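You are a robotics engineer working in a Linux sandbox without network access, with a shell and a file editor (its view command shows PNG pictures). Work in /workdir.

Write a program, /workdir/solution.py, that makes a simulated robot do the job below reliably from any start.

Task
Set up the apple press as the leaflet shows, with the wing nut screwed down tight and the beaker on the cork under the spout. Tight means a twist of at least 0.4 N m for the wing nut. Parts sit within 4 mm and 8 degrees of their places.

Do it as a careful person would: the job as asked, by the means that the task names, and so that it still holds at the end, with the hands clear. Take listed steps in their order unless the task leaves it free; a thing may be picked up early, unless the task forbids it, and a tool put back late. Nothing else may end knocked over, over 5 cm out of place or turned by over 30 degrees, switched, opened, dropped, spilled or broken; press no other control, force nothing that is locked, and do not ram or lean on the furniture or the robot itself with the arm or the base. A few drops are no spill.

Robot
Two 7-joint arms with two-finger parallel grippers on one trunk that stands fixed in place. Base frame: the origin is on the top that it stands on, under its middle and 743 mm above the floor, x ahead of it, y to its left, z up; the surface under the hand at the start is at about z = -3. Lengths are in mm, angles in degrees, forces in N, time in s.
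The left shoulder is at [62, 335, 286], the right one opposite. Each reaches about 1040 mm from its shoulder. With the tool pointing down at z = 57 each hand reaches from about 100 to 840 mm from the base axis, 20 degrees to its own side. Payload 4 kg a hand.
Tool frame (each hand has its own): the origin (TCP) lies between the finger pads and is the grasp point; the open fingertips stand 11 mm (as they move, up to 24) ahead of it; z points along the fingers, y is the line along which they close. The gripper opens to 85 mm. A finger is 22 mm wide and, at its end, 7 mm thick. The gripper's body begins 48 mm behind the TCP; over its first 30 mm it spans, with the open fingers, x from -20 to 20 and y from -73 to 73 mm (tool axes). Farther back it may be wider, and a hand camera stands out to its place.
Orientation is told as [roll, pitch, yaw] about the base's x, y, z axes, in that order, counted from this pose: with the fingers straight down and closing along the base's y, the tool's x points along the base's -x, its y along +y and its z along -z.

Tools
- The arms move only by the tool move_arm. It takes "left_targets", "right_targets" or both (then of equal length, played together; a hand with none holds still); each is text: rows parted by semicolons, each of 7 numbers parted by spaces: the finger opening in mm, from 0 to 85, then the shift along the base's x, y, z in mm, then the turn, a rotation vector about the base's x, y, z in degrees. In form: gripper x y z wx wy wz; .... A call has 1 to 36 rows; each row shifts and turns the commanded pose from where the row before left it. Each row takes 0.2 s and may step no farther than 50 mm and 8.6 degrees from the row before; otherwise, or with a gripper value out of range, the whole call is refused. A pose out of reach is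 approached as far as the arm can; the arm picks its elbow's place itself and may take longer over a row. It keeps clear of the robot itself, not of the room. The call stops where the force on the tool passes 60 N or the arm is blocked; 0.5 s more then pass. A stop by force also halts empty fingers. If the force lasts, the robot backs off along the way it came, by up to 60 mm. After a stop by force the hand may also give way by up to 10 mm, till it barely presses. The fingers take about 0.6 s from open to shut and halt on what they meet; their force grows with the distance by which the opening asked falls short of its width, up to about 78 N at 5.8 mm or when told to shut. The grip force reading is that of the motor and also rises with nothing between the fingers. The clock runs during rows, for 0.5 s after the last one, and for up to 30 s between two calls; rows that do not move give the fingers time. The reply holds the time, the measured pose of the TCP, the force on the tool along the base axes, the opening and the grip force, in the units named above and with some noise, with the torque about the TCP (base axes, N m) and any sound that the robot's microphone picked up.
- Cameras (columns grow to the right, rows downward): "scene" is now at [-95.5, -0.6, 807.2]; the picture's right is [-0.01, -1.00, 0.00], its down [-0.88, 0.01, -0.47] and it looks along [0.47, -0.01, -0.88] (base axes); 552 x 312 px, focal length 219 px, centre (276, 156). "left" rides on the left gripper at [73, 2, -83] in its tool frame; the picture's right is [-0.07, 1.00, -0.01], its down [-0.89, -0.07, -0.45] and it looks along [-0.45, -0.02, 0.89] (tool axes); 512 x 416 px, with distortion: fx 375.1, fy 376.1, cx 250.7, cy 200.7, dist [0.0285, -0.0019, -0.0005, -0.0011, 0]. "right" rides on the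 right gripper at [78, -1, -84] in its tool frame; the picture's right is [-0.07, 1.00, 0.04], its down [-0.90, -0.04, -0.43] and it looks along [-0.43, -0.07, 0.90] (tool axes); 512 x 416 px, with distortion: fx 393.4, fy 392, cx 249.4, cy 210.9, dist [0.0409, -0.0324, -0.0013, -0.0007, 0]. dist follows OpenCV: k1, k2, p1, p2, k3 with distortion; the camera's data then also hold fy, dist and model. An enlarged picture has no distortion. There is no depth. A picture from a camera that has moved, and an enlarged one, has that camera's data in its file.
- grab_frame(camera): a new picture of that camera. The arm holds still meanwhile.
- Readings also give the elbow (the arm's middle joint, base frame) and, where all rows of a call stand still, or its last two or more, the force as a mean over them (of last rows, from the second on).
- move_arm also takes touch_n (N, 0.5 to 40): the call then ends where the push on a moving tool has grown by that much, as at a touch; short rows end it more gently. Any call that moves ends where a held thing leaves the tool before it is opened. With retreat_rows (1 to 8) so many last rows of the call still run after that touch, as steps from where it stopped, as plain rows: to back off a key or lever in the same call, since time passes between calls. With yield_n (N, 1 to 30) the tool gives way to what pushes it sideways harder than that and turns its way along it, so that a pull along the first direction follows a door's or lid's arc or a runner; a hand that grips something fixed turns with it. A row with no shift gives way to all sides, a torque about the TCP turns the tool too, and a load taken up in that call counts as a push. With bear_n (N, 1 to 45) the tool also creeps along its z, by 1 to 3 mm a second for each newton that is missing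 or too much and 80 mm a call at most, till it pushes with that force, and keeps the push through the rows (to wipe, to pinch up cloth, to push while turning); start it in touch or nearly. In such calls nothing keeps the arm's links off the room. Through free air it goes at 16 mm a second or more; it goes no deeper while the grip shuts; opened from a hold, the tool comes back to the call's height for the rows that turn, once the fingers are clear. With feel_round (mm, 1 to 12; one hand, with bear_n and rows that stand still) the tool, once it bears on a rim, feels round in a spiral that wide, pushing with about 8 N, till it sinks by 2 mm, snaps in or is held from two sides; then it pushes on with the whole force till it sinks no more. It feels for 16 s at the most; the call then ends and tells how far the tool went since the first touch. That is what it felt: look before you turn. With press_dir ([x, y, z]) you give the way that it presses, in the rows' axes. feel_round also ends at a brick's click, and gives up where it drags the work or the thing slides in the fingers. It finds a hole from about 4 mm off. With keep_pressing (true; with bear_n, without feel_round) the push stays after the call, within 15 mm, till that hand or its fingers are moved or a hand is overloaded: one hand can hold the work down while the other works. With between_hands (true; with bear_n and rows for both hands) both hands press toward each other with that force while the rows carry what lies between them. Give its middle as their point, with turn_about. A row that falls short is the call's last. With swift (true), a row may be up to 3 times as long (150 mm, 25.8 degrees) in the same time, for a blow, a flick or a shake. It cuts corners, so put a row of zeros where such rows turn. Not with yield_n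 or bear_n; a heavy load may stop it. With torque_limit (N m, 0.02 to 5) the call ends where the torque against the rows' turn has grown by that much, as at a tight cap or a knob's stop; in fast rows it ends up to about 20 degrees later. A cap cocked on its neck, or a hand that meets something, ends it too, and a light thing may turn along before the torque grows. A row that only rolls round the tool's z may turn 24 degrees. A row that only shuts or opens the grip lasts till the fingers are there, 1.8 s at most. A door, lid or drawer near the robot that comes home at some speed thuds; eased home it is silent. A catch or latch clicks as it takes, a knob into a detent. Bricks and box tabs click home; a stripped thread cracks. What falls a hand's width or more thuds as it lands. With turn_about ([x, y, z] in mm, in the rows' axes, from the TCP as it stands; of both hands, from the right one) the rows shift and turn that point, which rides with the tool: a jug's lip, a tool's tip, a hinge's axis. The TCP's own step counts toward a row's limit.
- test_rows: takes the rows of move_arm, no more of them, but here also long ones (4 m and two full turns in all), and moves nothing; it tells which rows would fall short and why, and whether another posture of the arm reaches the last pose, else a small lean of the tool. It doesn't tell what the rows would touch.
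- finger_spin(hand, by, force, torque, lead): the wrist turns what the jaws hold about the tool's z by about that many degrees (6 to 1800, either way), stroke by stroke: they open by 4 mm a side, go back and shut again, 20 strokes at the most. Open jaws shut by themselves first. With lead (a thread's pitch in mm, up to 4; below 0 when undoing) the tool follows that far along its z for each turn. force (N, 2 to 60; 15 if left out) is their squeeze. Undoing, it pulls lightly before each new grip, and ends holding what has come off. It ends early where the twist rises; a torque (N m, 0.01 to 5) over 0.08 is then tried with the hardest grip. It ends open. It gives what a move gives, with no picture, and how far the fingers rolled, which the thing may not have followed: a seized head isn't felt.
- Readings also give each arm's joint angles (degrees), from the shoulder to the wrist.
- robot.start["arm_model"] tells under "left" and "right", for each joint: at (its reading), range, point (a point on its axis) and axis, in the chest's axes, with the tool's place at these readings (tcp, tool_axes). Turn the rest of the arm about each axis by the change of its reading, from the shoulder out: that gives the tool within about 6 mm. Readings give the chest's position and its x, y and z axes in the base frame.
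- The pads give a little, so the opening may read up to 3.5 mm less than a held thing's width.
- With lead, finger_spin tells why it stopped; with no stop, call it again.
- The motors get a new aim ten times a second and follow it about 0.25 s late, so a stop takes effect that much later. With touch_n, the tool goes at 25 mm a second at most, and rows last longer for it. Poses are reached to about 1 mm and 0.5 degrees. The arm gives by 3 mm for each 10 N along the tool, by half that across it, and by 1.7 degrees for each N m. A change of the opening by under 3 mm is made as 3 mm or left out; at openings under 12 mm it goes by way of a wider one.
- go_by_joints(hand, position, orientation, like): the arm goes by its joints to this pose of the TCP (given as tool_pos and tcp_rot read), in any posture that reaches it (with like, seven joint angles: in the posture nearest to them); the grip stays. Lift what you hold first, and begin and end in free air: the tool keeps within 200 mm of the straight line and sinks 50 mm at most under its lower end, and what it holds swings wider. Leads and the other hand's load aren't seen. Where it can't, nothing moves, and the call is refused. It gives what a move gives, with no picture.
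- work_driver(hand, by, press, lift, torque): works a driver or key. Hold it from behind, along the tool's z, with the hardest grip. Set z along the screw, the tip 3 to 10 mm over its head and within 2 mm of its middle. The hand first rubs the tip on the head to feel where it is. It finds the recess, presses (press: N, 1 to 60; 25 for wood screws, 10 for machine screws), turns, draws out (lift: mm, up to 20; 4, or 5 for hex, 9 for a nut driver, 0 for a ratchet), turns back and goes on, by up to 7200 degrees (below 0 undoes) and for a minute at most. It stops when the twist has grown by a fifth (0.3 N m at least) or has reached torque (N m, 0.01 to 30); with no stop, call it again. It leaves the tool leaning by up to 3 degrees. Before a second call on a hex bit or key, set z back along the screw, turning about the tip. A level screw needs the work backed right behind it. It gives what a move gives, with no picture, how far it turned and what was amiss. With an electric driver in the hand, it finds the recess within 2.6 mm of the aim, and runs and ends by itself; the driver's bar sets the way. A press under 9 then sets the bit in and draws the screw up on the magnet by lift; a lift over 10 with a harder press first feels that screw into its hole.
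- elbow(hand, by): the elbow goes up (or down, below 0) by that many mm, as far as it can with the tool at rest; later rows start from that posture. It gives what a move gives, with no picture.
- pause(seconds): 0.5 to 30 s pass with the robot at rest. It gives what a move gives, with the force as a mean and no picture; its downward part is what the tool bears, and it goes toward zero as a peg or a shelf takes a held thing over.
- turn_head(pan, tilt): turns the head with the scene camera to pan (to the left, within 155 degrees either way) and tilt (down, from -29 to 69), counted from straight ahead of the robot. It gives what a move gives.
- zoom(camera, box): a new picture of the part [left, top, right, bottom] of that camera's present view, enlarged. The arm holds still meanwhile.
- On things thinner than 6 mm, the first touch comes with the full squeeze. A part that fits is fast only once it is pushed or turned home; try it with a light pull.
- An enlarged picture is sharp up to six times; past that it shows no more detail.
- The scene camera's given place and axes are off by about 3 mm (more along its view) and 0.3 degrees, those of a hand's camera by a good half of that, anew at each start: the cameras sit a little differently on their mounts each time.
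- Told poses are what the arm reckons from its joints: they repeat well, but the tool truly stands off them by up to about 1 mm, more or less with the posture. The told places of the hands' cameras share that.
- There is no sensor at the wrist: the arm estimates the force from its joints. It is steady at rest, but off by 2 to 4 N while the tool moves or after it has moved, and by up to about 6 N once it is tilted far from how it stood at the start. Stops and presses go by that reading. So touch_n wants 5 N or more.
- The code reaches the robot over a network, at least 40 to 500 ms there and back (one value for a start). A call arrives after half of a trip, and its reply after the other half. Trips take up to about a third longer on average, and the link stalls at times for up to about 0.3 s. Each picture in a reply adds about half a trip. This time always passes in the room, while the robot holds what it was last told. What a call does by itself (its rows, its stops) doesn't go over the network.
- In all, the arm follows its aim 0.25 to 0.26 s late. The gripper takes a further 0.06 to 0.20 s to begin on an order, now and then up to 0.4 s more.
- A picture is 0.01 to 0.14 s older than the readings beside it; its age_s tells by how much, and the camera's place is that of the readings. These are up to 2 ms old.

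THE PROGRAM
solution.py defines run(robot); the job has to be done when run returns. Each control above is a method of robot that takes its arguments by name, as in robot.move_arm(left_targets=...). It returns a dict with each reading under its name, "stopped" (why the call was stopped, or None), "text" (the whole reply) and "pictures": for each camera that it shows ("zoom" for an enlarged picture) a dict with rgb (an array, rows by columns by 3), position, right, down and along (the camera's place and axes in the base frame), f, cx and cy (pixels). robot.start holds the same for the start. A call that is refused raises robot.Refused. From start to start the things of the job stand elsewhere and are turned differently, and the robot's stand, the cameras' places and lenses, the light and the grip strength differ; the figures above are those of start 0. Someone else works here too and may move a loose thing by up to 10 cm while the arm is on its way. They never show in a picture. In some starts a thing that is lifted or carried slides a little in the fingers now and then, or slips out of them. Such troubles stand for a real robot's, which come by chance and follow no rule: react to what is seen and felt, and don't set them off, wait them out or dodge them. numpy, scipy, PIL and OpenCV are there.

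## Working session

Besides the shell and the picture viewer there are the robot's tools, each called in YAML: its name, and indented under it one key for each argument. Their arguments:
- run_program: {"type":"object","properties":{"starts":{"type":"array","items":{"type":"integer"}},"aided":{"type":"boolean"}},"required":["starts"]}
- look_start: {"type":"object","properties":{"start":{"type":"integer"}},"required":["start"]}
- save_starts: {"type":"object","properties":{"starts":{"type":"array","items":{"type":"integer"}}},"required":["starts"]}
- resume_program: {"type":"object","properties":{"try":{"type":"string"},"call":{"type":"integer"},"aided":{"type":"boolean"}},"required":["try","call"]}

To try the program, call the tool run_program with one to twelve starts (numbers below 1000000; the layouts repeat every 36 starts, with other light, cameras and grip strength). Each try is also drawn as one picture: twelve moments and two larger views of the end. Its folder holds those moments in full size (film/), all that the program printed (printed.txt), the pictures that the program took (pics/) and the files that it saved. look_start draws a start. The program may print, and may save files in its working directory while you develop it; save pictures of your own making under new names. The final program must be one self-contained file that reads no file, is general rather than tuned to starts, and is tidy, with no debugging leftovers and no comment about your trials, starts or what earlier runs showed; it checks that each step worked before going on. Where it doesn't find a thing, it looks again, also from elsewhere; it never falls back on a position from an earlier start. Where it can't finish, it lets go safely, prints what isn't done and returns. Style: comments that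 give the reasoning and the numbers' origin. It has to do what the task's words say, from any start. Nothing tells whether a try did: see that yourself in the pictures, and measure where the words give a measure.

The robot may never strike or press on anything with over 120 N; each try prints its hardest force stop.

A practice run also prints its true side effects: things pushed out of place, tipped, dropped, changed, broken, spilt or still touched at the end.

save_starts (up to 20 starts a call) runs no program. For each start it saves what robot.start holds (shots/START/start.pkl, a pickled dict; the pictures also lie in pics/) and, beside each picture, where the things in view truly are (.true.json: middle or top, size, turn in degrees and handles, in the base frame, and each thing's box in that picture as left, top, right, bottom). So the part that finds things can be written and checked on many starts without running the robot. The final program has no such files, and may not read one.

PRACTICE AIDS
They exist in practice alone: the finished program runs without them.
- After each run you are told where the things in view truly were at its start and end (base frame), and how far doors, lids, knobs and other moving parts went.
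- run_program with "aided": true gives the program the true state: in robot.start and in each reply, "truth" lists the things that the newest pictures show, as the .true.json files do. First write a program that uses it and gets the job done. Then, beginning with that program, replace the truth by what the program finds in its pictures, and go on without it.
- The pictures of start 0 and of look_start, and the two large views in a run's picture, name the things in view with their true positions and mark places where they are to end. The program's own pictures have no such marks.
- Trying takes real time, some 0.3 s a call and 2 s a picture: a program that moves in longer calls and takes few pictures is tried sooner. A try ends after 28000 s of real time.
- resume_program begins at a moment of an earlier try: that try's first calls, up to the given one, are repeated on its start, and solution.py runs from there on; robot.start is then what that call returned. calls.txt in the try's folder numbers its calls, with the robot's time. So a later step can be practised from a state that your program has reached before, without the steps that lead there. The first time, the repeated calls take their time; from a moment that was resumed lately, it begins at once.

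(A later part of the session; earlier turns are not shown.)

```bash
cd /workdir/dev; cat src/50_plan.py src/55_grasp.py
```

```text
# --------------------------------------------------------------------------------------
# Planning: which postures keep clear of everything, and the way from one to the next.
# --------------------------------------------------------------------------------------

FAR = 80.0          # gaps wider than this are all equally good
SWING_GAP = 25.0    # go_by_joints may miss a posture by some degrees, the elbow by about this
LINK_GAP = 12.0     # rows are followed more closely
CLUTTER = 55.0      # with SWING_GAP, swings pass over any part, even one that has been moved
LINKS = len(LINK_BALLS)
WALLS = Thing("walls", np.eye(4), solids=SURROUNDINGS)
# Till the leaflet has been found, the arms keep out of all the space where it can stand.
BACK_STRIP = Thing("leaflet", np.eye(4), solids=[Box((-675, 200, 0), (715, 500, 290))])


def ball_gaps(a, b):
    """The smallest gap from each ball of a (..., n, 4) to the balls b (m, 4) or (..., m, 4)."""
    if b.ndim == 2:
        apart = cdist(a[..., :3].reshape(-1, 3), b[:, :3]) - b[:, 3]
        return apart.min(axis=1).reshape(a.shape[:-1]) - a[..., 3]
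    a, b = a[..., :, None, :], b[..., None, :, :]
    return (norm(a[..., :3] - b[..., :3]) - a[..., 3] - b[..., 3]).min(axis=-1)


class NoWay(Trouble):
    """No free way was found; nothing has moved."""


Course = collections.namedtuple("Course", "index postures cost")


class Room:
    """What is known of the table and the things on it."""

    def __init__(self, arms):
        self.arms, self.random = arms, np.random.default_rng(0)
        self.press = self.leaflet = None
        self.loose = []      # parts that lie about
        self.fitted = []     # parts that are in their places
        self.setbacks = 0    # at the present step; each one makes the next plan more random
        self.feet = [Thing("foot", shift(*arm.chain.foot), solids=[FOOT_PLATE]) for arm in arms]

    @property
    def table(self):
        return self.press.pose[2, 3] if self.press else TABLE_GUESS

    @property
    def things(self):
        if not self.press:
            return [TRUNK]
        return [TRUNK, *self.feet, self.press, WALLS.at(self.press.pose),
                self.leaflet or BACK_STRIP.at(self.press.pose), *self.loose, *self.fitted]

    def other(self, arm):
        return next(each for each in self.arms if each is not arm)

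    @property
    def posts(self):
        return np.vstack([MAST, *(arm.post for arm in self.arms)])

    def room_gaps(self, balls, without=None):
        centres, radii = balls[..., :3], balls[..., 3]
        gaps = np.minimum(FAR, centres[..., 2] - radii - self.table - CLUTTER)
        for thing in self.things:
            near = norm(centres - thing.centre) < thing.radius + radii + FAR
            if thing is not without and near.any():
                gaps[near] = np.minimum(gaps[near], thing.distance(centres[near]) - radii[near])
        return gaps

    def gaps(self, arm, postures, held=None, both=False, without=None):
        """The gap round each of the arm's balls; with `both`, to the other arm as it stands."""
        balls = arm.balls(postures, held)
        other = self.other(arm)
        robot = np.vstack([MAST, other.post, other.body[:None if both else 0]])
        gaps = np.minimum(self.room_gaps(balls, without), ball_gaps(balls, robot))
        gaps[:, FOREARM:] = np.minimum(gaps[:, FOREARM:], ball_gaps(balls[:, FOREARM:], arm.post))
        gaps[:, LINKS:] = np.minimum(gaps[:, LINKS:],
                                     ball_gaps(balls[:, LINKS:], balls[:, :FOREARM - 1]))
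        # The nearer to the shoulder, the less a ball strays, and the less of a gap it needs.
        gaps[:, :SHOULDER] = FAR
        gaps[:, SHOULDER:SHOULDER + 7] += np.linspace(40, 0, 7)
        return np.minimum(gaps, FAR)

    def hand_gap(self, hand, without=None):
        """The gap round a gripper or a part, by its true shape."""
        gaps = [hand.gap_to(thing) for thing in self.things if thing is not without]
        posts = self.posts
        return min(*gaps, (hand.distance(posts[:, :3]) - posts[:, 3]).min() - LINK_GAP)

    def cramped(self, arm):
        """Whether the arm stands so near the shelf that its elbow cannot point straight up."""
        return self.room_gaps(arm.balls(np.zeros(7))[0, SHOULDER + 4:FOREARM]).min() < SWING_GAP

    def reach(self, arm, poses, margin):
        """A random elbow-up posture for each pose, and which of them exist.

        The wrist keeps to one of its two folds, so that no swing has to tip the hand over, and
        the arm to one turn about the vertical, so that none has to go round the back.
        """
        to = poses[:, :3, 3] - arm.chain.foot
        seeds = self.random.normal([0, 15, 0, 90, 0, 70, 0], [10, 30, 50, 20, 30, 20, 0],
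                                   (len(poses), 7))
        # The first joint turns the arm toward the pose, and the third one turns it back.
        seeds[:, 0] += np.degrees(np.arctan2(to[:, 1], to[:, 0])) * arm.chain.axes[0, 2] + seeds[:, 2]
        seeds[:, 6] = self.random.uniform(-170, 170, len(poses))
        postures, good = arm.chain.solve(seeds, poses, margin=margin)
        # The shoulder can be turned over without a change of shape: take the nearer reading.
        over = postures * [1, -1, 1, 1, 1, 1, 1]
        over[:, [0, 2]] = wrap(over[:, [0, 2]] + 180)
        nearer = ((norm(over - arm.posture) < norm(postures - arm.posture))
                  & (np.abs(over[:, :3]).max(axis=1) < 160))
        if self.cramped(arm):   # the way to the other reading leads over the top
            nearer = over[:, 1] * arm.posture[1] > 0
            good &= ~nearer | (np.abs(over[:, :3]).max(axis=1) < 170)
        postures[nearer] = over[nearer]
        return postures, good & (postures[:, 5] > 0) & (np.abs(postures[:, 0] - postures[:, 2]) < 190)

    def strain(self, arm, postures, gaps):
        """The cost of postures near a joint's end, stretched, elbow out, or close to something."""
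        ends = np.minimum(postures - arm.chain.ends[0], arm.chain.ends[1] - postures)
        return (np.square(np.maximum(0, 1 - ends / 20)).sum(axis=1) * 3
                + np.square(np.maximum(0, 1 - np.abs(postures[:, [3, 5]]) / 35)).sum(axis=1) * 3
                + np.square(np.sin(np.radians(postures[:, 1:3])).prod(axis=1)) * 4
                + np.square(1 - gaps[:, :LINKS].min(axis=1) / FAR) * 2)

    def courses(self, arm, lines, first=None, last=None, without=None):
        """Postures in which the arm can follow straight lines, each a list of poses.

        The lines begin and end in free air, holding `first` and `last`.
        """
        if not lines:
            return []
        index = np.repeat(np.arange(len(lines)), 8 + 60 // len(lines))
        lines = np.array(lines)[index]
        postures, good = self.reach(arm, lines[:, 1], 5)
        trails, cost = np.zeros((len(index), 0, 7)), np.zeros(len(index))
        for k in range(lines.shape[1]):
            index, lines, trails, cost = index[good], lines[good], trails[good], cost[good]
            if not len(index):
                return []
            postures, good = arm.chain.solve(postures[good], lines[:, k], rounds=15)
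            end = k in (0, lines.shape[1] - 1)
            gaps = self.gaps(arm, postures, (last if k else first) if end else None,
                             without=without if k else None)
            good &= gaps.min(axis=1) > SWING_GAP if end else gaps[:, WRIST].min(axis=1) > LINK_GAP
            if k:
                good &= np.abs(postures - trails[:, -1]).max(axis=1) < 50
            good &= postures[:, 5] > 5
            trails = np.hstack([trails, postures[:, None]])
            cost = np.maximum(cost, self.strain(arm, postures, gaps))
        return [Course(*each) for each in zip(index[good], trails[good], cost[good])]

    def stations(self, arm, count=120):
        """Random free postures, high above the table, with the tool leaning as it does now."""
        found = []
        for _ in range(8):
            poses = []
            for bearing, yaw, reach, z in self.random.uniform((-2.4, -180, 180, 250),
                                                              (2.4, 180, 600, 540), (250, 4)):
                poses.append(turn(z=yaw) @ (arm.pose if arm.held else DOWN))
                poses[-1][:3, 3] = (arm.chain.foot
                                    + [reach * np.cos(bearing), reach * np.sin(bearing), z])
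            postures, good = self.reach(arm, np.array(poses), 8)
            good &= self.gaps(arm, postures, arm.held, True).min(axis=1) > 1.5 * SWING_GAP
            found += list(postures[good])
            if len(found) > count:
                break
        return np.reshape(found[:count], (-1, 7))

    def can_swing(self, arm, a, b):
        line = np.linspace(a, b, int(np.abs(b - a).max() / 2.5) + 3)
        if arm.held:
            # Parts stay about as level as they are at both ends, above all the full basket.
            up = arm.chain.forward(line)[0][:, 2, :3]
            limit = 20 if arm.held.kind == "basket" else 35
            if np.maximum(up @ up[0], up @ up[-1]).min() < np.cos(np.radians(limit)):
                return False
        gaps = self.gaps(arm, line, arm.held, True)
        return (gaps >= np.minimum(SWING_GAP, np.minimum(gaps[0], gaps[-1]) - 3)).all()

    def route(self, arm, goal):
        """Postures that lead to the goal, by way of as few stations as it takes."""
        if self.can_swing(arm, arm.posture, goal):
            return [goal]
        nodes = np.vstack([arm.posture, goal, self.stations(arm),
                           *(self.above(arm, end) for end in (arm.posture, goal))])
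        lengths = cdist(nodes, nodes) ** 2 + 90 ** 2   # short swings are more often free
        free = set()
        for _ in range(600):
            before = dijkstra(lengths, indices=0, return_predecessors=True)[1]
            way = [1]
            while way[0] > 0:
                way.insert(0, before[way[0]])
            if way[0] < 0:
                break
            for a, b in zip(way, way[1:]):
                if (a, b) not in free and not self.can_swing(arm, nodes[a], nodes[b]):
                    lengths[a, b] = lengths[b, a] = 0
                    break
                free.add((a, b))
            else:
                for k in range(len(way) - 2, 0, -1):
                    if self.can_swing(arm, nodes[way[k - 1]], nodes[way[k + 1]]):
                        del way[k]
                return list(nodes[way[1:]])
        raise NoWay(f"no free way for the {arm.side} arm")

    def above(self, arm, posture):
        """Free postures a little above this one, which lead out of a narrow place."""
        pose = arm.chain.forward(posture)[0][0]
        poses = [stepped(pose, self.random.uniform((-80, -80, 40), (80, 80, 260)))
                 for _ in range(12)]
        postures = arm.chain.solve([posture] * len(poses), poses, margin=6)[0]
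        return postures[self.gaps(arm, postures, arm.held, True).min(axis=1) > SWING_GAP]

    def travel(self, arm, goal):
        for station in self.route(arm, goal) if norm(goal - arm.posture) > 0.1 else ():
            # Short swings stay within the bounds that go_by_joints sets for the tool's path.
            for posture in hops(arm.chain, arm.posture, station):
                arm.swing(posture)

    def make_way(self, arm, wanted, gap=80):
        """Takes an arm clear of the space (balls) that is wanted, and to its own side if it can."""
        def merit(posture):
            balls = arm.balls(posture)[0, FOREARM - 6:]
            inward = (balls[:, 1] * np.sign(arm.chain.foot[1])).min()
            return min(ball_gaps(balls, wanted).min(), 2 * gap) + 0.5 * min(inward - 230, 0)

        if merit(arm.posture) < gap:
            postures = sorted([arm.posture, *self.stations(arm)],
                              key=lambda each: 0.2 * norm(each - arm.posture) - merit(each))
            near = (each for each in postures
                    if merit(each) > min(gap, merit(postures[0]) - 20)
                    and self.can_swing(arm, arm.posture, each))
            self.travel(arm, next(near, postures[0]))

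    def approach(self, line):
        """Brings an arm to the beginning of its line, with the other arm out of the way."""
        other, wanted = self.other(line.arm), line.arm.balls(line.postures).reshape(-1, 4)
        for _ in range(3):
            with contextlib.suppress(NoWay):
                self.make_way(other, wanted)
                if ball_gaps(other.body[SHOULDER + 2:], wanted).min() > LINK_GAP:
                    return self.travel(line.arm, line.postures[0])
            # The arms may stand in each other's way: this one goes back first.
            self.make_way(line.arm, other.body)
        raise NoWay("the arms cannot pass each other")

    def try_approach(self, line):
        try:
            self.approach(line)
        except NoWay:
            return False
        return True


def hops(chain, a, b):
    """Splits a swing till the tool keeps near the straight line and hardly sinks."""
    path = chain.forward(np.linspace(a, b, 13))[0][:, :3, 3]
    stray = norm(path - np.linspace(path[0], path[-1], 13)).max()
    if stray < 150 and path[:, 2].min() > min(path[0, 2], path[-1, 2]) - 30:
        return [b]
    return hops(chain, a, (a + b) / 2) + hops(chain, (a + b) / 2, b)


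# --------------------------------------------------------------------------------------
# Grasps, and the straight lines on which a part is taken up and put down.
# --------------------------------------------------------------------------------------

ROUND = ("drain board", "basket", "pressure plate", "beaker")
THREADED = ("drain board", "basket", "pressure plate", "wing nut")   # go over the spindle
RELEASE = 5.0   # the fingers let go by so much more than the part's width
BASKET_ROLL = 16

Grasp = collections.namedtuple("Grasp", "pose hold width wide cost")
Line = collections.namedtuple("Line", "arm grasp poses postures cost")


def pinch(x, y, z, lean, width, end=1):
    """The tool pose that closes along y, with the pads' lowest corner at (end * x, y, z).

    The hand leans toward that end. A lean above 0 has the camera on the low side.
    """
    angle = np.radians(abs(lean))
    return (shift(end * (x - PAD_HALF * np.cos(angle)), y, z + PAD_HALF * np.sin(angle))
            @ turn(z=90 - 90 * end) @ turn(y=abs(lean)) @ DOWN @ turn(z=180 * (lean > 0))
            @ shift(z=-fingertip(width)))


def grasps(part, any_hold=False):
    """Tool poses in the part's frame, the best first.

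    The spindle comes up through the middle of the press, so the hand leans away from it, the
    more the lower the part goes. Else an upright hand is better: its camera looks down.
    With any_hold there are also grasps that only serve to bring a part out of a corner.
    """
    s, steep = part.scale, (8, -8, 25, -25, 40, -40, -55)
    # The middle and the width of what is pinched, then rows of x, z and leans for pinch().
    y, width, good, others = {
        "drain board": (0, 28 * s, [(2, 8 * s + 1.5, (38, 45, -56))], [(8, 10 * s, steep)]),
        "basket": (0, 6 * s, [(2, -9 * s - 2, (28, 40, -55))], [(6, -9 * s - 2, steep)]),
        "half-moon": (24 * s, 20 * s, [(30 * s, 10 * s + 2, (-25, 12, -12, 25, -40, 40)),
                                       (33, 16 * s + 1, (8, -8, 20, -20))],
                      [(x, 10 * s + 2, steep) for x in (36, 5, -15)]),
        "block": (0, 20 * s, [(33, 6 * s, (-8, 8, -25, 25, -40, 40))],
                  [(x, 13 * s, steep) for x in (41, 5, -20)]),
        "pressure plate": (0, 32 * s, [(PAD_HALF, 6 * s + 2, (0,)), (4, 6 * s + 2, steep[2:])], []),
        "wing nut": (0, 26 * s, [(PAD_HALF, 4, (0,))], [(5, 4, steep)]),
        "beaker": (0, 56 * s, [(8, 24 * s, (22, 35, 48, -40, -55))], [(8, 24 * s, (0,))]),
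    }[part.kind]
    holds = [(pinch(x, y, z, lean, width, end), width)
             for x, z, leans in good + others * any_hold for lean in leans
             for end in ((1, -1) if part.kind in ("basket", "half-moon") else (1,))]
    if part.kind == "wing nut" and any_hold:
        holds += [(pinch(x, 0, 13 * s, lean, 9 * s), 9 * s) for x in (40, -18) for lean in steep]
    if part.kind == "basket":
        # Its weight, 58 mm beside the wall, pries weak fingers open. With the hand rolled
        # outward, the outer finger bears lower on the wall and has half as much lever again.
        holds = [(shift(0, 58 * s, 63 * s) @ turn(x=-BASKET_ROLL) @ pose, 12.5 * s)
                 for pose, _ in holds]
    found = [Grasp(pose, inverse(pose), width, min(width + spare, MAX_OPENING),
                   3 * k / len(holds) + cost)
             for spare, cost in ((22, 0), (10, 3)) for k, (pose, width) in enumerate(holds)]
    if part.kind == "basket" and any_hold:
        # Away from the spindle, one finger can go deep into the hole that is meant for it.
        pose = pinch(PAD_HALF, 35.5 * s, 30 * s, 0, 51 * s)
        found = [Grasp(pose, inverse(pose), 51 * s, 51 * s + 9, -10)
                 for pose in (pose, pose @ turn(z=180))] + found
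    if part.kind == "block" and any_hold:
        # A block that lies athwart is met askew; the fingers turn it as they close.
        found += [Grasp(turn(z=skew) @ pose, inverse(pose), width, MAX_OPENING, 6)
                  for skew in (47, -47)
                  for pose in (pinch(14, 0, 7, lean, width) for lean in (8, -40, -55, -62))]
    return found


def twins(kind, pose, free=False):
    """The poses in which a part looks the same, or all turns if its turn is free."""
    pitch = 20 if free or kind in ROUND else 360 if kind == "half-moon" else 180
    return [pose @ turn(z=yaw) for yaw in range(0, 360, pitch)]


class Planner(Room):
    """Chooses the hand, the grasp and the postures for a part."""

    def free_air(self, pose, direction, least, held=None, bends=()):
        """The nearest pose in that direction from which the arm may swing.

        Beside a post or the leaflet the direction may bend sideways by one of `bends`.
        """
        balls = np.vstack([HAND_BALLS, held.balls]) if held else HAND_BALLS
        aside = np.array([np.zeros(3), *(bend * turn(z=yaw)[:3, 0]
                                         for bend in bends for yaw in range(0, 360, 45))])
        moves = (direction + aside)[:, None] * np.arange(15, 400, 15)[:, None]
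        centres = apply(pose, balls[:, :3]) + moves[:, :, None]
        balls = np.concatenate([centres, 0 * centres[..., :1] + balls[:, 3:]], axis=-1)
        gaps = np.minimum(self.room_gaps(balls), ball_gaps(balls, self.posts)).min(axis=-1)
        # A way on which the gap narrows again leads past something.
        narrows = np.maximum(np.minimum(gaps[:, :-1], SWING_GAP) - gaps[:, 1:], 0).cumsum(axis=1)
        moves, short = moves[:, 1:], np.maximum(SWING_GAP + 5 - gaps[:, 1:], 0)
        cost = (norm(moves) + 1e4 * (norm(moves) < least) + 150 * norm(aside)[:, None]
                + 50 * short + 10 * narrows)
        return stepped(pose, moves.reshape(-1, 3)[cost.argmin()])

    def pick_line(self, part, pose):
        """In along the fingers, where the camera keeps the part in view, and up."""
        bends = (0.45, 0.9) * int(part.pose[2, 3] < self.table + 30)
        hover = self.free_air(pose, -pose[:3, 2], 89, bends=bends)
        lifted = self.free_air(pose, UP, 70, part.at(inverse(pose) @ part.pose), bends)
        return [hover, between(hover, pose, 0.5), pose, between(pose, lifted, 0.5), lifted]

    def stroke(self, pose):
        """Half a turn clockwise from this pose, and up."""
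        turned = [stepped(pose, 0, -yaw * UP) for yaw in range(36, 181, 36)]
        return [*turned, self.free_air(turned[-1], UP, 89)]

    def place_line(self, held, seat):
        """Straight down, and out along the fingers; the beaker slides in under the spout."""
        pose = near = seat @ inverse(held.pose)
        local = apply(inverse(self.press.frame), seat[:3, 3])
        if held.kind == "beaker" and norm(local[:2] - [CORK_X, 0]) < 10:
            near = stepped(pose, 30 * self.press.pose[:3, 0] + 3 * UP)
        over = (SPINDLE_TOP - local[2]) * self.press.scale if norm(local[:2]) < 60 else 0
        hover = self.free_air(near, UP, over + 50, held)
        away = self.free_air(pose, -pose[:3, 2], 89)
        if near is pose:
            near = between(hover, pose, 0.5)
        if held.kind == "wing nut" and over:   # its wings must point where a stroke can begin
            return [hover, near, pose, *self.stroke(pose)]
        return [hover, near, pose, between(pose, away, 0.5), away]

    def cheapest(self, arm, grasp, lines, courses, gap_of, haste):
        """The best course, with a cost for the way to it and for a tight fit of the hand."""
        best, gap_of = None, functools.lru_cache(maxsize=None)(gap_of)
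        costs = [each.cost + haste * norm(each.postures[0] - arm.posture)
                 + self.setbacks * self.random.random() for each in courses]
        for cost, course in sorted(zip(costs, courses), key=lambda pair: pair[0]):
            if best and cost + 0.3 > best.cost:
                break
            gap = gap_of(course.index)
            cost += 4 * (1 - min(gap, 1)) ** 2
            if gap > 0 and (not best or cost < best.cost):
                best = Line(arm, grasp, lines[course.index], course.postures, cost)
        return best

    def picking(self, arm, part, grasp):
        hands = {k: arm.hand(pose @ grasp.pose, grasp.wide)
                 for k, pose in enumerate(twins(part.kind, part.pose))}
        if len(hands) < 3:   # a quick test spares most of the search
            hands = {k: hand for k, hand in hands.items() if self.hand_gap(hand, part) > 1}
        lines = [self.pick_line(part.at(hand.pose @ inverse(grasp.pose)), hand.pose)
                 for hand in hands.values() if hand.points[:, 2].min() > self.table + 2.5]

        def gap_of(index):
            hover, _, pose, _, lifted = lines[index]
            hands = [arm.hand(between(pose, hover, t), grasp.wide) for t in (0, 0.25, 0.6)]
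            hands += [arm.hand(between(pose, lifted, t), grasp.width) for t in (0.25, 0.6)]
            return (min(self.hand_gap(hand, part) for hand in hands) - 1) / 12

        courses = self.courses(arm, lines, last=part.at(grasp.hold), without=part)
        return self.cheapest(arm, grasp, lines, courses, gap_of, 0.004)

    def placing(self, arm, held, grasp, seats, haste=0.0, slack=0.0):
        lines = [self.place_line(held, pose) for seat in seats
                 for pose in twins(held.kind, seat, held.kind == "wing nut")]

        def gap_of(index):
            _, near, pose, *onward = lines[index]
            hands = [arm.hand(each, grasp.width + RELEASE)
                     for each in (pose, between(pose, onward[0], 0.5), *onward[1:-1])]
            hands += [arm.hand(between(pose, near, t), grasp.width) for t in (0.4, 1)]
            return (min(self.hand_gap(hand) for hand in hands) + slack) / 3

        courses = self.courses(arm, lines, first=held)
        return self.cheapest(arm, grasp, lines, courses, gap_of, haste)

    def choose(self, part, seats, any_hold=False):
        """The best line, if any, to pick the part up so that it can go to one of the seats."""
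        best = None
        arms = sorted(self.arms, key=lambda arm: abs(norm(part.centre - arm.chain.foot) - 450))
        for grasp, arm in itertools.product(grasps(part, any_hold), arms):
            if best and best.cost < grasp.cost + 1.5:
                break
            pick = self.picking(arm, part, grasp)
            place = pick and self.placing(arm, part.at(grasp.hold), grasp, seats)
            if place:
                cost = pick.cost + place.cost + grasp.cost + self.setbacks * self.random.random()
                if not best or cost < best.cost:
                    best = pick._replace(cost=cost)
        return [best] if best else []

    def carrying(self, part, seat):
        """For each arm, lines that take the basket to its seat without a swing or a turn."""
        found = {arm: [] for arm in self.arms}
        for grasp in grasps(part)[:6]:
            lines = []
            for start in twins(part.kind, part.pose):
                pose = start @ grasp.pose
                over, *down = self.place_line(part.at(grasp.hold),
                                              stepped(start, (seat - start)[:3, 3]))
                lifted = stepped(pose, (over - pose)[2, 3] * UP)
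                lines.append([*self.pick_line(part.at(start), pose)[:3], between(pose, lifted, 0.5),
                              *(between(lifted, over, k / 4) for k in range(5)), *down])
            for arm in self.arms:
                courses = sorted(self.courses(arm, lines, without=part), key=lambda each: -each.cost)
                found[arm] += [Line(arm, grasp, lines[k], course.postures, course.cost + grasp.cost)
                               for k, course in {each.index: each for each in courses}.items()]
        return found.values()

    def pair(self, part, seats):
        """Two lines on which the hands carry the basket together, by opposite sides.

        One hand can hold it by the rim, but loses it as soon as it slides a little.
        """
        def side(line):
            return yaw_of(line.poses[2] @ line.grasp.hold)

        def free(line):
            arm, (hover, _, pose, *onward) = line.arm, line.poses
            hands = [arm.hand(between(pose, hover, t), line.grasp.wide) for t in (0, 0.25, 0.6)]
            hands += [arm.hand(each, line.grasp.width + RELEASE) for each in onward]
            gaps = self.gaps(arm, line.postures[4:9], part.at(line.grasp.hold), without=part)
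            return gaps.min() > SWING_GAP and min(self.hand_gap(each, part) for each in hands) > 1

        sides = self.carrying(part, seats[0])
        pairs = [(a, b) for a, b in itertools.product(*sides) if abs(wrap(side(a) - side(b))) > 150]
        pairs.sort(key=lambda lines: sum(line.cost for line in lines)
                   + self.setbacks * self.random.random())
        verdicts = {}
        for lines in pairs:
            a, b = (line.arm.balls(line.postures) for line in lines)
            if min(ball_gaps(a[:, WRIST], b).min(), ball_gaps(b[:, WRIST], a).min(),
                   ball_gaps(a, b)[[0, -1]].min(), ball_gaps(a, b).min() + SWING_GAP) > SWING_GAP:
                verdicts.update({id(line): free(line) for line in lines if id(line) not in verdicts})
                if all(verdicts[id(line)] for line in lines):
                    return lines
        return []

    def free_spots(self, count=4):
        """Places on the table, round the press and in easy reach, with the most room."""
        spots = apply(self.press.pose, grid((-420, 421), (-240, 241), 20).reshape(-1, 3))
        room = np.min([thing.distance(spots + 15 * UP) for thing in self.things], axis=0)
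        reach = np.array([norm(spots - arm.chain.foot) for arm in self.arms])
        merit = (np.minimum(np.minimum(room, reach.min(axis=0) - 100), 150)
                 - 0.3 * np.maximum(np.abs(reach - 470).min(axis=0) - 80, 0))
        found = []
        for _ in range(count):
            found.append(shift(*spots[merit.argmax()]))
            merit[norm(spots - found[-1][:3, 3]) < 150] = -np.inf
        return found

    def relay(self, part, seats, plan):
        """A line to a free spot from which there is such a plan for the part, and that spot."""
        for spot in self.free_spots(6):
            for yaw in (0,) if part.kind in ROUND else (0, 90):
                if plan(part.at(spot @ turn(z=yaw)), seats):
                    lines = self.choose(part, [spot @ turn(z=yaw)], any_hold=True)
                    if lines:
                        return lines, spot @ turn(z=yaw)
        return [], None

    def screwing(self, nut):
        """The best line for a stroke: down round the nut's hub, half a turn, and up."""
        grasp = grasps(nut)[0]
        poses = [pose @ grasp.pose for pose in twins(nut.kind, nut.pose)]
        lines = [[*self.pick_line(nut, pose)[:3], *self.stroke(pose)] for pose in poses]
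        found = []
        for arm in self.arms:
            def gap_of(index):
                return min(self.hand_gap(arm.hand(pose, grasp.wide), nut) for pose in lines[index])

            courses = self.courses(arm, lines, without=nut)
            found.append(self.cheapest(arm, grasp, lines, courses, gap_of, 0.01))
        if not any(found):
            raise Trouble("no hand has room to turn the wing nut")
        return min(filter(None, found), key=lambda line: line.cost)
```

```bash
cd /workdir/dev; cat src/60_eyes.py src/70_job.py
```

```text
# --------------------------------------------------------------------------------------
# Looking: where the press, the parts and the room's fixtures are.
# --------------------------------------------------------------------------------------

KIT = {"drain board": 1, "basket": 1, "half-moon": 2, "block": 4, "pressure plate": 1,
       "wing nut": 1, "beaker": 1}


class Eyes(Planner):
    def __init__(self, robot):
        readings = dict(robot.start)
        super().__init__([Arm(robot, readings, side) for side in ("left", "right")])
        self.robot = robot
        self.head, self.head_error = View("scene", readings["pictures"]["scene"]), np.zeros(3)
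        self.gone = []   # parts, at the places where they then were not

    def robot_balls(self, looking=None):
        return np.vstack([MAST, *(arm.post for arm in self.arms),
                          *(arm.body[:LINKS if arm is looking else None] for arm in self.arms)])

    def look(self, arm=None, points=None):
        """A picture round the points, by that arm's camera or else by the head's."""
        lens = copy.copy(arm.lens if arm else self.head)
        if arm:
            lens.pose = arm.pose @ arm.mount
        box = np.r_[0, 0, lens.size]
        if points is not None:
            pixels = lens.project(points)
            low = np.clip(pixels.min(axis=0), 0, lens.size - 40)
            box = np.r_[low, np.clip(pixels.max(axis=0), low + 40, lens.size)]
        picture = self.robot.zoom(camera=lens.camera, box=box.tolist())["pictures"]["zoom"]
        if not arm:
            return View("scene", picture, self.head_error, self.robot_balls(), [TRUNK])
        view = View(arm.side, picture, arm.pose[:3, :3] @ arm.camera_error, self.robot_balls(arm))
        # The arm settles a little after a reply, so the picture tells best where the tool was.
        view.tool, view.width = View(arm.side, picture).pose @ inverse(arm.mount), arm.width
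        view.hands = [gripper(round(arm.width)).at(view.tool)]
        return view

    def calibrate(self, arm):
        """The open fingers give the camera's distance from them, the nearly shut ones its aim."""
        views = []
        for opening in (30, MAX_OPENING):
            arm.grip(opening)
            box = Box((-15, -opening / 2 - 13, -30), (15, opening / 2 + 13, fingertip(opening) + 5))
            views.append(self.look(arm, apply(arm.pose, box.corners)))
            views[-1].hands = []
        error, result = fit_pads(views)
        if result.support > 0.6:
            arm.camera_error += error

    def face(self, arm, target, distance, slants, bearings):
        """Brings a hand's camera to look at the target, from one of these directions."""
        lines, screens = [], [TRUNK, self.press] if target[2] < 50 else []
        for slant, bearing in itertools.product(slants, bearings):
            # The target comes 6 degrees above the picture's middle, clear of the fingers.
            eye = (shift(*target) @ turn(z=bearing) @ turn(y=slant) @ shift(z=distance)
                   @ DOWN @ turn(z=-90) @ turn(x=-6))
            sight = target[None], eye[:3, 3]
            if not any([balls_hide(self.posts, *sight), *(each.hides(*sight) for each in screens)]):
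                lines.append([eye @ inverse(arm.mount)] * 2)
        line = self.cheapest(arm, None, lines, self.courses(arm, lines), lambda index: 1, 0.01)
        return bool(line) and self.try_approach(line)

    def handiest(self, target):
        """The arms, first the one that has the target at an easy distance and room to move."""
        return sorted(self.arms, key=lambda arm: (self.cramped(arm),
                                                  abs(norm(target - arm.chain.foot) - 480)))

    def survey(self):
        """The bench in four enlarged pictures by the head's camera, which overlap."""
        points = bench_map(self.press, 20, 80)
        rows, columns = np.array(points.shape[:2]) // 2 + 3
        return [self.look(None, points[::a][:rows, ::b][:, :columns].reshape(-1, 3))
                for a, b in itertools.product((1, -1), repeat=2)]

    def get_bearings(self):
        """Finds the press, with it the bench, and then what stands and lies on the bench."""
        for arm in (None, *self.arms):
            wide = self.look(arm)
            tray = find_tray(wide)
            if tray is not None:
                close = self.look(arm, tray + Box((-160, -160, -80), (160, 160, 80)).corners)
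                self.press, result = fit_press(close, wide, tray)
                if result.support > 0.45:
                    break
        else:
            for arm in self.arms:   # upward is the one way that is surely free
                arm.move(stepped(arm.aim, 30 * UP, (0, 0, self.random.uniform(-20, 20))))
            raise Trouble("the press was not found")
        self.leaflet, views = find_leaflet(wide, self.press), self.survey()
        self.measure_press()
        if not arm:
            # Where the head's camera sees the press now tells how far that camera is off.
            self.head_error[:2] = -fit([close], [(upright(self.press), ())], (5, 5, 1e-3, 1)).x[:2]
            for view in views:
                view.pose[:3, 3] = self.head.eye + self.head_error
        self.find_leaflet(wide)
        self.note(views, 0.4)

    def measure_press(self):
        """Views from three sides give the press's size and height, which one view confounds."""
        press, views, target = self.press, [], apply(self.press.frame, (15, 0, 110))
        arm, bearings = self.handiest(target)[self.setbacks % 2], np.arange(0, 360, 15)
        while len(views) < 3 and self.face(arm, target, 340, [28], bearings):
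            views.append(self.look(arm, around(press, 12)))
            x, y, _ = views[-1].eye - target
            bearings = bearings[np.abs(wrap(bearings - np.degrees(np.arctan2(y, x)))) > 100]

        def place(x, view):
            # It grows about the tray, whose place is the best known.
            pose = stepped(press.pose, x[:3] - UP * TRAY_RIM * x[4] / 100, (0, 0, x[3]))
            return press.at(pose, press.scale * (1 + x[4] / 100))

        result = fit(views, [(place, ())], (8, 8, 8, 2, 3), (5, 5, 6, 1, 1.5))
        result = fit(views, [(place, ())], (8, 8, 8, 2, 3), (1.5, 1.5, 2, 0.5, 0.7), result.x)
        if len(views) < 2 or result.support < 0.5:
            raise Trouble("the press could not be measured")
        self.press = press = place(result.x, None)
        # If it stands nearer to the cameras than they made out, it is as much smaller.
        higher = self.feel_cork(arm) or self.feel_cork(self.other(arm)) or 0
        self.press = press.at(stepped(press.pose, higher * UP),
                              press.scale * (1 - higher / (views[0].eye[2] - self.table)))

    def feel_cork(self, arm):
        """How much higher the fingertips meet the cork than expected, if they can get there."""
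        spot = shift(*apply(self.press.frame, (CORK_X + 18, 0, CORK_TOP)))
        poses = [spot @ turn(z=yaw) @ pinch(PAD_HALF, 0, 0, 0, 15) for yaw in range(0, 360, 30)]
        lines = [[hover, stepped(pose, 12 * UP), hover]
                 for pose in poses for hover in [self.free_air(pose, UP, 89)]]

        def gap_of(index):
            return (self.hand_gap(arm.hand(lines[index][1], 15)) - 6) / 4

        line = self.cheapest(arm, None, lines, self.courses(arm, lines), gap_of, 0.01)
        if not (line and self.try_approach(line)):
            return None
        hover, near, _ = line.poses
        arm.grip(15)
        arm.way_out = [hover]
        arm.move(near, pace=5, touch_n=TOUCH)
        arm.move(stepped(near, -22 * UP), pace=1.5, touch_n=TOUCH)
        higher = arm.pose[2, 3] - near[2, 3] + 12
        arm.back_out()
        if abs(higher) > 8:
            raise Trouble("the cork is not where it was seen")
        return higher

    def find_leaflet(self, view):
        """Where the arms hide it from the head, a hand looks along the back of the bench."""
        self.leaflet = find_leaflet(view, self.press) or find_leaflet(self.look(), self.press)
        for x, distance in ((350, 600), (250, 700), (-300, 600), (450, 520)):
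            target = apply(self.press.pose, (x, 230, 90))
            for arm in self.handiest(target):
                if not self.leaflet and self.face(arm, target, distance, (35, 50),
                                                  yaw_of(self.press.pose) - np.arange(45, 136, 15)):
                    self.leaflet = find_leaflet(self.look(arm), self.press)
                    break

    def missing(self):
        """The kinds of which not all parts are accounted for."""
        known = [part.kind for part in self.loose + self.fitted]
        return [kind for kind, count in KIT.items() if known.count(kind) < count]

    def note(self, views, least, doubted=()):
        for part in find_parts(views, self.press, self.missing(), self.things, least):
            if part.kind in self.missing() and not any(
                    part.kind == other.kind and apart(part, other) < 6 for other in doubted):
                self.loose.append(part)

    def search(self, kinds, rounds):
        """Looks for missing parts with the head, and with a hand where least has been seen."""
        points = bench_map(self.press, 40, 100).reshape(-1, 3) + 10 * UP
        free = np.min([thing.distance(points) for thing in self.things], axis=0) > 15
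        last = [part for part in self.gone if part.kind in kinds][-1:]
        chance = free * sum(np.exp(-(norm(points - thing.centre) / reach) ** 2) / reach
                            for thing, reach in zip([self.press, *last], (400, 130)))
        for k in range(rounds):
            if not set(kinds) & set(self.missing()):
                return
            views = [] if k % 3 else self.survey()
            if k:
                near = cdist(points, points) < 110
                best = np.argmax(chance * (near @ chance))
                for arm in self.handiest(points[best]):
                    if self.face(arm, points[best], 420, (12, 30), range(0, 360, 30)):
                        views.append(self.look(arm))
                        break
                chance[near[best]] *= 0.4
            # A doubtful find is worth a closer look once nothing better turns up.
            self.note(views, max(0.4 - 0.02 * k, 0.25), self.gone * (k < 3))
            for view in views:
                chance[view.sees(points, self.things)] *= 0.3


def apart(a, b):
    """How far the edges of two things of a kind are from one another."""
    return cdist(a.points[::7], b.points).min(axis=1).max()


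def around(thing, margin):
    """Points that enclose a thing with a margin."""
    return (thing.points[::5, None] + margin * np.vstack([np.eye(3), -np.eye(3)])).reshape(-1, 3)


# --------------------------------------------------------------------------------------
# Taking a part up and putting it down.
# --------------------------------------------------------------------------------------


class Hands(Eyes):
    def forget(self, part, why):
        if part in self.loose:
            self.loose.remove(part)
            self.gone.append(part)
        raise Trouble(why)

    def locate(self, arm, part, views, reach):
        """Adds a view of a loose part and corrects its pose; two views also give its height."""
        screens = [thing for thing in self.things if thing is not part]
        views.append(self.look(arm, around(part, 8 + 2 * reach)))
        seen, result = settle(views[-1:], part, screens, reach, 0.7)
        if result.support < 0.5 or result.share < 0.15:
            self.forget(part, f"the {part.kind} is not where it was")
        part.pose = settle(views, seen, screens, 1, 0.7)[0].pose if views[1:] else seen.pose

    def reach_for(self, part, line):
        """Sets the fingers round a part. It may be moved till the last, so the hand looks twice."""
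        arm, grasp, hover, views = line.arm, line.grasp, line.poses[0], []
        on_part = turn(z=yaw_of(line.poses[2] @ inverse(grasp.pose)) - yaw_of(part.pose)) @ grasp.pose
        arm.grasp, arm.way_out = grasp, [hover]
        arm.grip(grasp.wide)
        self.locate(arm, part, views, 6)
        pose = part.pose @ on_part
        if self.hand_gap(arm.hand(pose, grasp.wide), part) < -1:
            raise Trouble(f"there is no room for the fingers beside the {part.kind}")
        if arm.move(between(pose, hover, 0.7), stepped(pose, 5 * UP), pace=5, touch_n=TOUCH):
            self.forget(part, f"the hand met something on its way to the {part.kind}")
        self.locate(arm, part, views, 2)
        pose = part.pose @ on_part
        if part.kind == "basket":
            # Only 16 mm of its wall stand above the pulp, so the finger feels for the pulp.
            arm.grip(grasp.width + 8)
            pose = stepped(pose, -5 * UP)
        if arm.move(pose, pace=2, touch_n=TOUCH - 2):
            arm.move(stepped(arm.aim, 1.5 * UP))
        arm.grip(grasp.width + RELEASE)

    def take(self, part, lines):
        """Picks a part up, with one hand or with both; returns the arm that leads."""
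        arm, grasp, poses = lines[0][:3]
        self.approach(lines[0])
        for line in lines[1:]:
            self.travel(line.arm, line.postures[0])
        for line in lines:
            self.reach_for(part, line)
        arm.team = [line.arm for line in lines]
        arm.grip(0)
        # The basket's wall lies aslant between the pads, which makes its width less sure.
        slack = 6 if part.kind == "basket" else 3.5
        if any(abs(each.width - grasp.width) > slack for each in arm.team):
            arm.grip(grasp.wide)
            self.forget(part, f"the fingers missed the {part.kind}")
        self.loose.remove(part)
        arm.held = part.at(grasp.hold)
        for each in arm.team:
            each.way_out = [stepped(each.aim, step_between(poses[2], poses[4])[0])]
        arm.move(stepped(arm.aim, 12 * UP), *arm.way_out, pace=12)
        for each in arm.team:
            each.way_out = []
        return arm

    def check_hold(self, arm, view=None):
        """Measures how the part sits in the fingers, where it may have slid or turned."""
        held = arm.held
        view = view or self.look(arm, around(held.at(arm.pose @ held.pose), 20))
        spread = (2, 1, 2, 4, 3, 4) if held.kind == "basket" else (2, 0.4, 2, 0.5, 3, 0.5)
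        result = fit([view], [(gripped(held), self.things)], spread)
        if result.support < 0.65:
            wider = fit([view], [(gripped(held), self.things)], 3 * np.array(spread))
            result = wider if wider.support > result.support + 0.05 else result
        arm.held = held.at(inverse(view.tool) @ gripped(held)(result.x, view).pose)
        if result.support < 0.45:
            raise Trouble(f"the {held.kind} has shifted in the fingers")

    def bring(self, arm, seats):
        """Carries the held part to above one of the seats, and returns that seat."""
        self.check_hold(arm)
        if len(arm.team) > 1:
            seat = shift(*seats[0][:3, 3]) @ turn(z=yaw_of(arm.aim @ arm.held.pose))
            arm.move(self.place_line(arm.held, seat)[0], pace=12)
            self.check_hold(arm)
            return seat
        for _ in range(4):
            planned = arm.held
            # The hold is known to about 2 mm, so the hand may seem to graze by that much.
            line = self.placing(arm, planned, arm.grasp, seats, 0.004, 2)
            with contextlib.suppress(NoWay):
                if line:
                    self.approach(line)
                    self.check_hold(arm)
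                    if apart(planned, arm.held) < 6:
                        return line.poses[2] @ planned.pose
        raise Trouble(f"the {arm.held.kind} cannot be put there as it is held")

    def line_up(self, arm, seat):
        """The seat, shifted as far as the parts that carry it are, seen beside the held part.

        One picture of both is free of the errors of the arm and of the camera's place.
        """
        part = arm.held.at(seat)
        below = [thing for thing in self.fitted if thing.pose[2, 3] < seat[2, 3] - 8
                 and thing.gap_to(part) < 1]
        view = self.look(arm, np.vstack([around(thing, 12) for thing in [part, *below]]))
        self.check_hold(arm, view)
        offsets = []
        for thing in below:
            screens = [arm.held.at(view.tool @ arm.held.pose),
                       *(other for other in self.things if other is not thing)]
            seen, result = settle([view], thing, screens, 1.2, 0.5)
            seen = seen if result.support > 0.6 and result.share > 0.2 else thing
            offsets.append(apply(inverse(seat) @ seen.pose @ inverse(thing.seat), seat[:3, 3]))
        x, y, _ = np.mean(offsets, axis=0)
        # A block's notches fix it only lengthwise.
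        return seat @ shift(x, y * (part.kind != "block"))

    def lower(self, arm, seat, slack, offsets=()):
        """Lowers the held part till it bears; if that is too early, tries a little to the side."""
        for x, y in [(0, 0), *offsets]:
            pose = seat @ shift(x, y) @ inverse(arm.held.pose)
            height = arm.aim[2, 3] - pose[2, 3]
            arm.move(stepped(pose, height * UP), stepped(pose, -4 * UP), pace=3, touch_n=TOUCH)
            if arm.pose[2, 3] - pose[2, 3] < slack:
                return
            arm.move(stepped(arm.aim, 5 * UP))
            self.check_hold(arm)
        raise Trouble(f"the {arm.held.kind} does not go down to its place")

    def put(self, arm, seats, fitting):
        """Puts the held part on one of the seats and lets go; returns it as it should lie."""
        seat, kind = self.bring(arm, seats), arm.held.kind
        hover, near, pose, *_ = self.place_line(arm.held, seat)
        arm.way_out = [hover]
        arm.move(hover)
        if not fitting:
            self.lower(arm, seat, 8)
        elif kind == "beaker":
            # It has 7 mm under the spout, and goes in with half of that under its foot.
            arm.way_out = [near, hover]
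            if arm.move(near, stepped(pose, 3 * UP), pace=4, touch_n=TOUCH):
                raise Trouble("the beaker met something on its way under the spout")
            self.lower(arm, seat, 4)
        elif kind in THREADED:
            # The basket is caught 11 mm too high if it stands on the drain board's hub.
            self.lower(arm, seat, 7, ring(2, 5) + ring(4, 6))
        else:
            # The basket's rim is 16 mm above a half-moon's seat; notches are 4 mm deep.
            arm.move(stepped(pose, (12 if kind == "block" else 24) * UP), pace=5, touch_n=TOUCH)
            offsets = ([(x, 0) for x in (1.5, -1.5, 3, -3)] if kind == "block"
                       else [(0, -1.5), (1.5, -1), (-1.5, -1), (0, 1.5), (0, -3)])
            self.lower(arm, self.line_up(arm, seat), 2.5 if kind == "block" else 4, offsets)
        part = arm.held.at(seat)
        self.let_go(arm)
        return part

    def let_go(self, arm):
        arm.held = None
        arm.grip(max(arm.width, arm.grasp.width) + RELEASE)
        team, arm.team = arm.team, [arm]
        for each in team:
            each.way_out = [self.free_air(each.aim, -each.aim[:3, 2], 89)]
        for each in team:
            each.back_out()

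    def inspect(self, arm, part):
        """How a part lies that should lie so, or None if it is not to be seen there."""
        screens = [thing for thing in self.things if thing is not part]
        view = self.look(arm, around(part, 15))
        spin = 1e-3 if part.kind in ROUND else 2
        result = fit([view], [(floating(part), screens)], (2, 2, 1.5, 1.5, 1.5, spin))
        return floating(part)(result.x, view) if result.support > 0.5 else None

    def find_wings(self, arm, nut):
        """Measures how high the nut sits on the spindle, and where its wings point."""
        view, screens = self.look(arm, around(nut, 35)), [self.press]
        found = [settle([view], nut.at(nut.pose @ turn(z=yaw)), screens, 3, 4)
                 for yaw in range(0, 180, 12)]
        nut.pose = max(found, key=lambda each: each[1].support)[0].pose


def in_place(part, wanted):
    """Within the task's 4 mm and 8 degrees, with a margin for the camera's error."""
    move, spin = part.centre - wanted.centre, step_between(wanted.pose, part.pose)[1]
    # The spindle centres what goes over it better than the camera can tell.
    return norm(move[2:] if part.kind in THREADED else move) < 3.3 and norm(spin) < 5


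def ring(radius, count):
    return [radius * turn(z=yaw)[:2, 0] for yaw in np.arange(count) * 360 / count]
```

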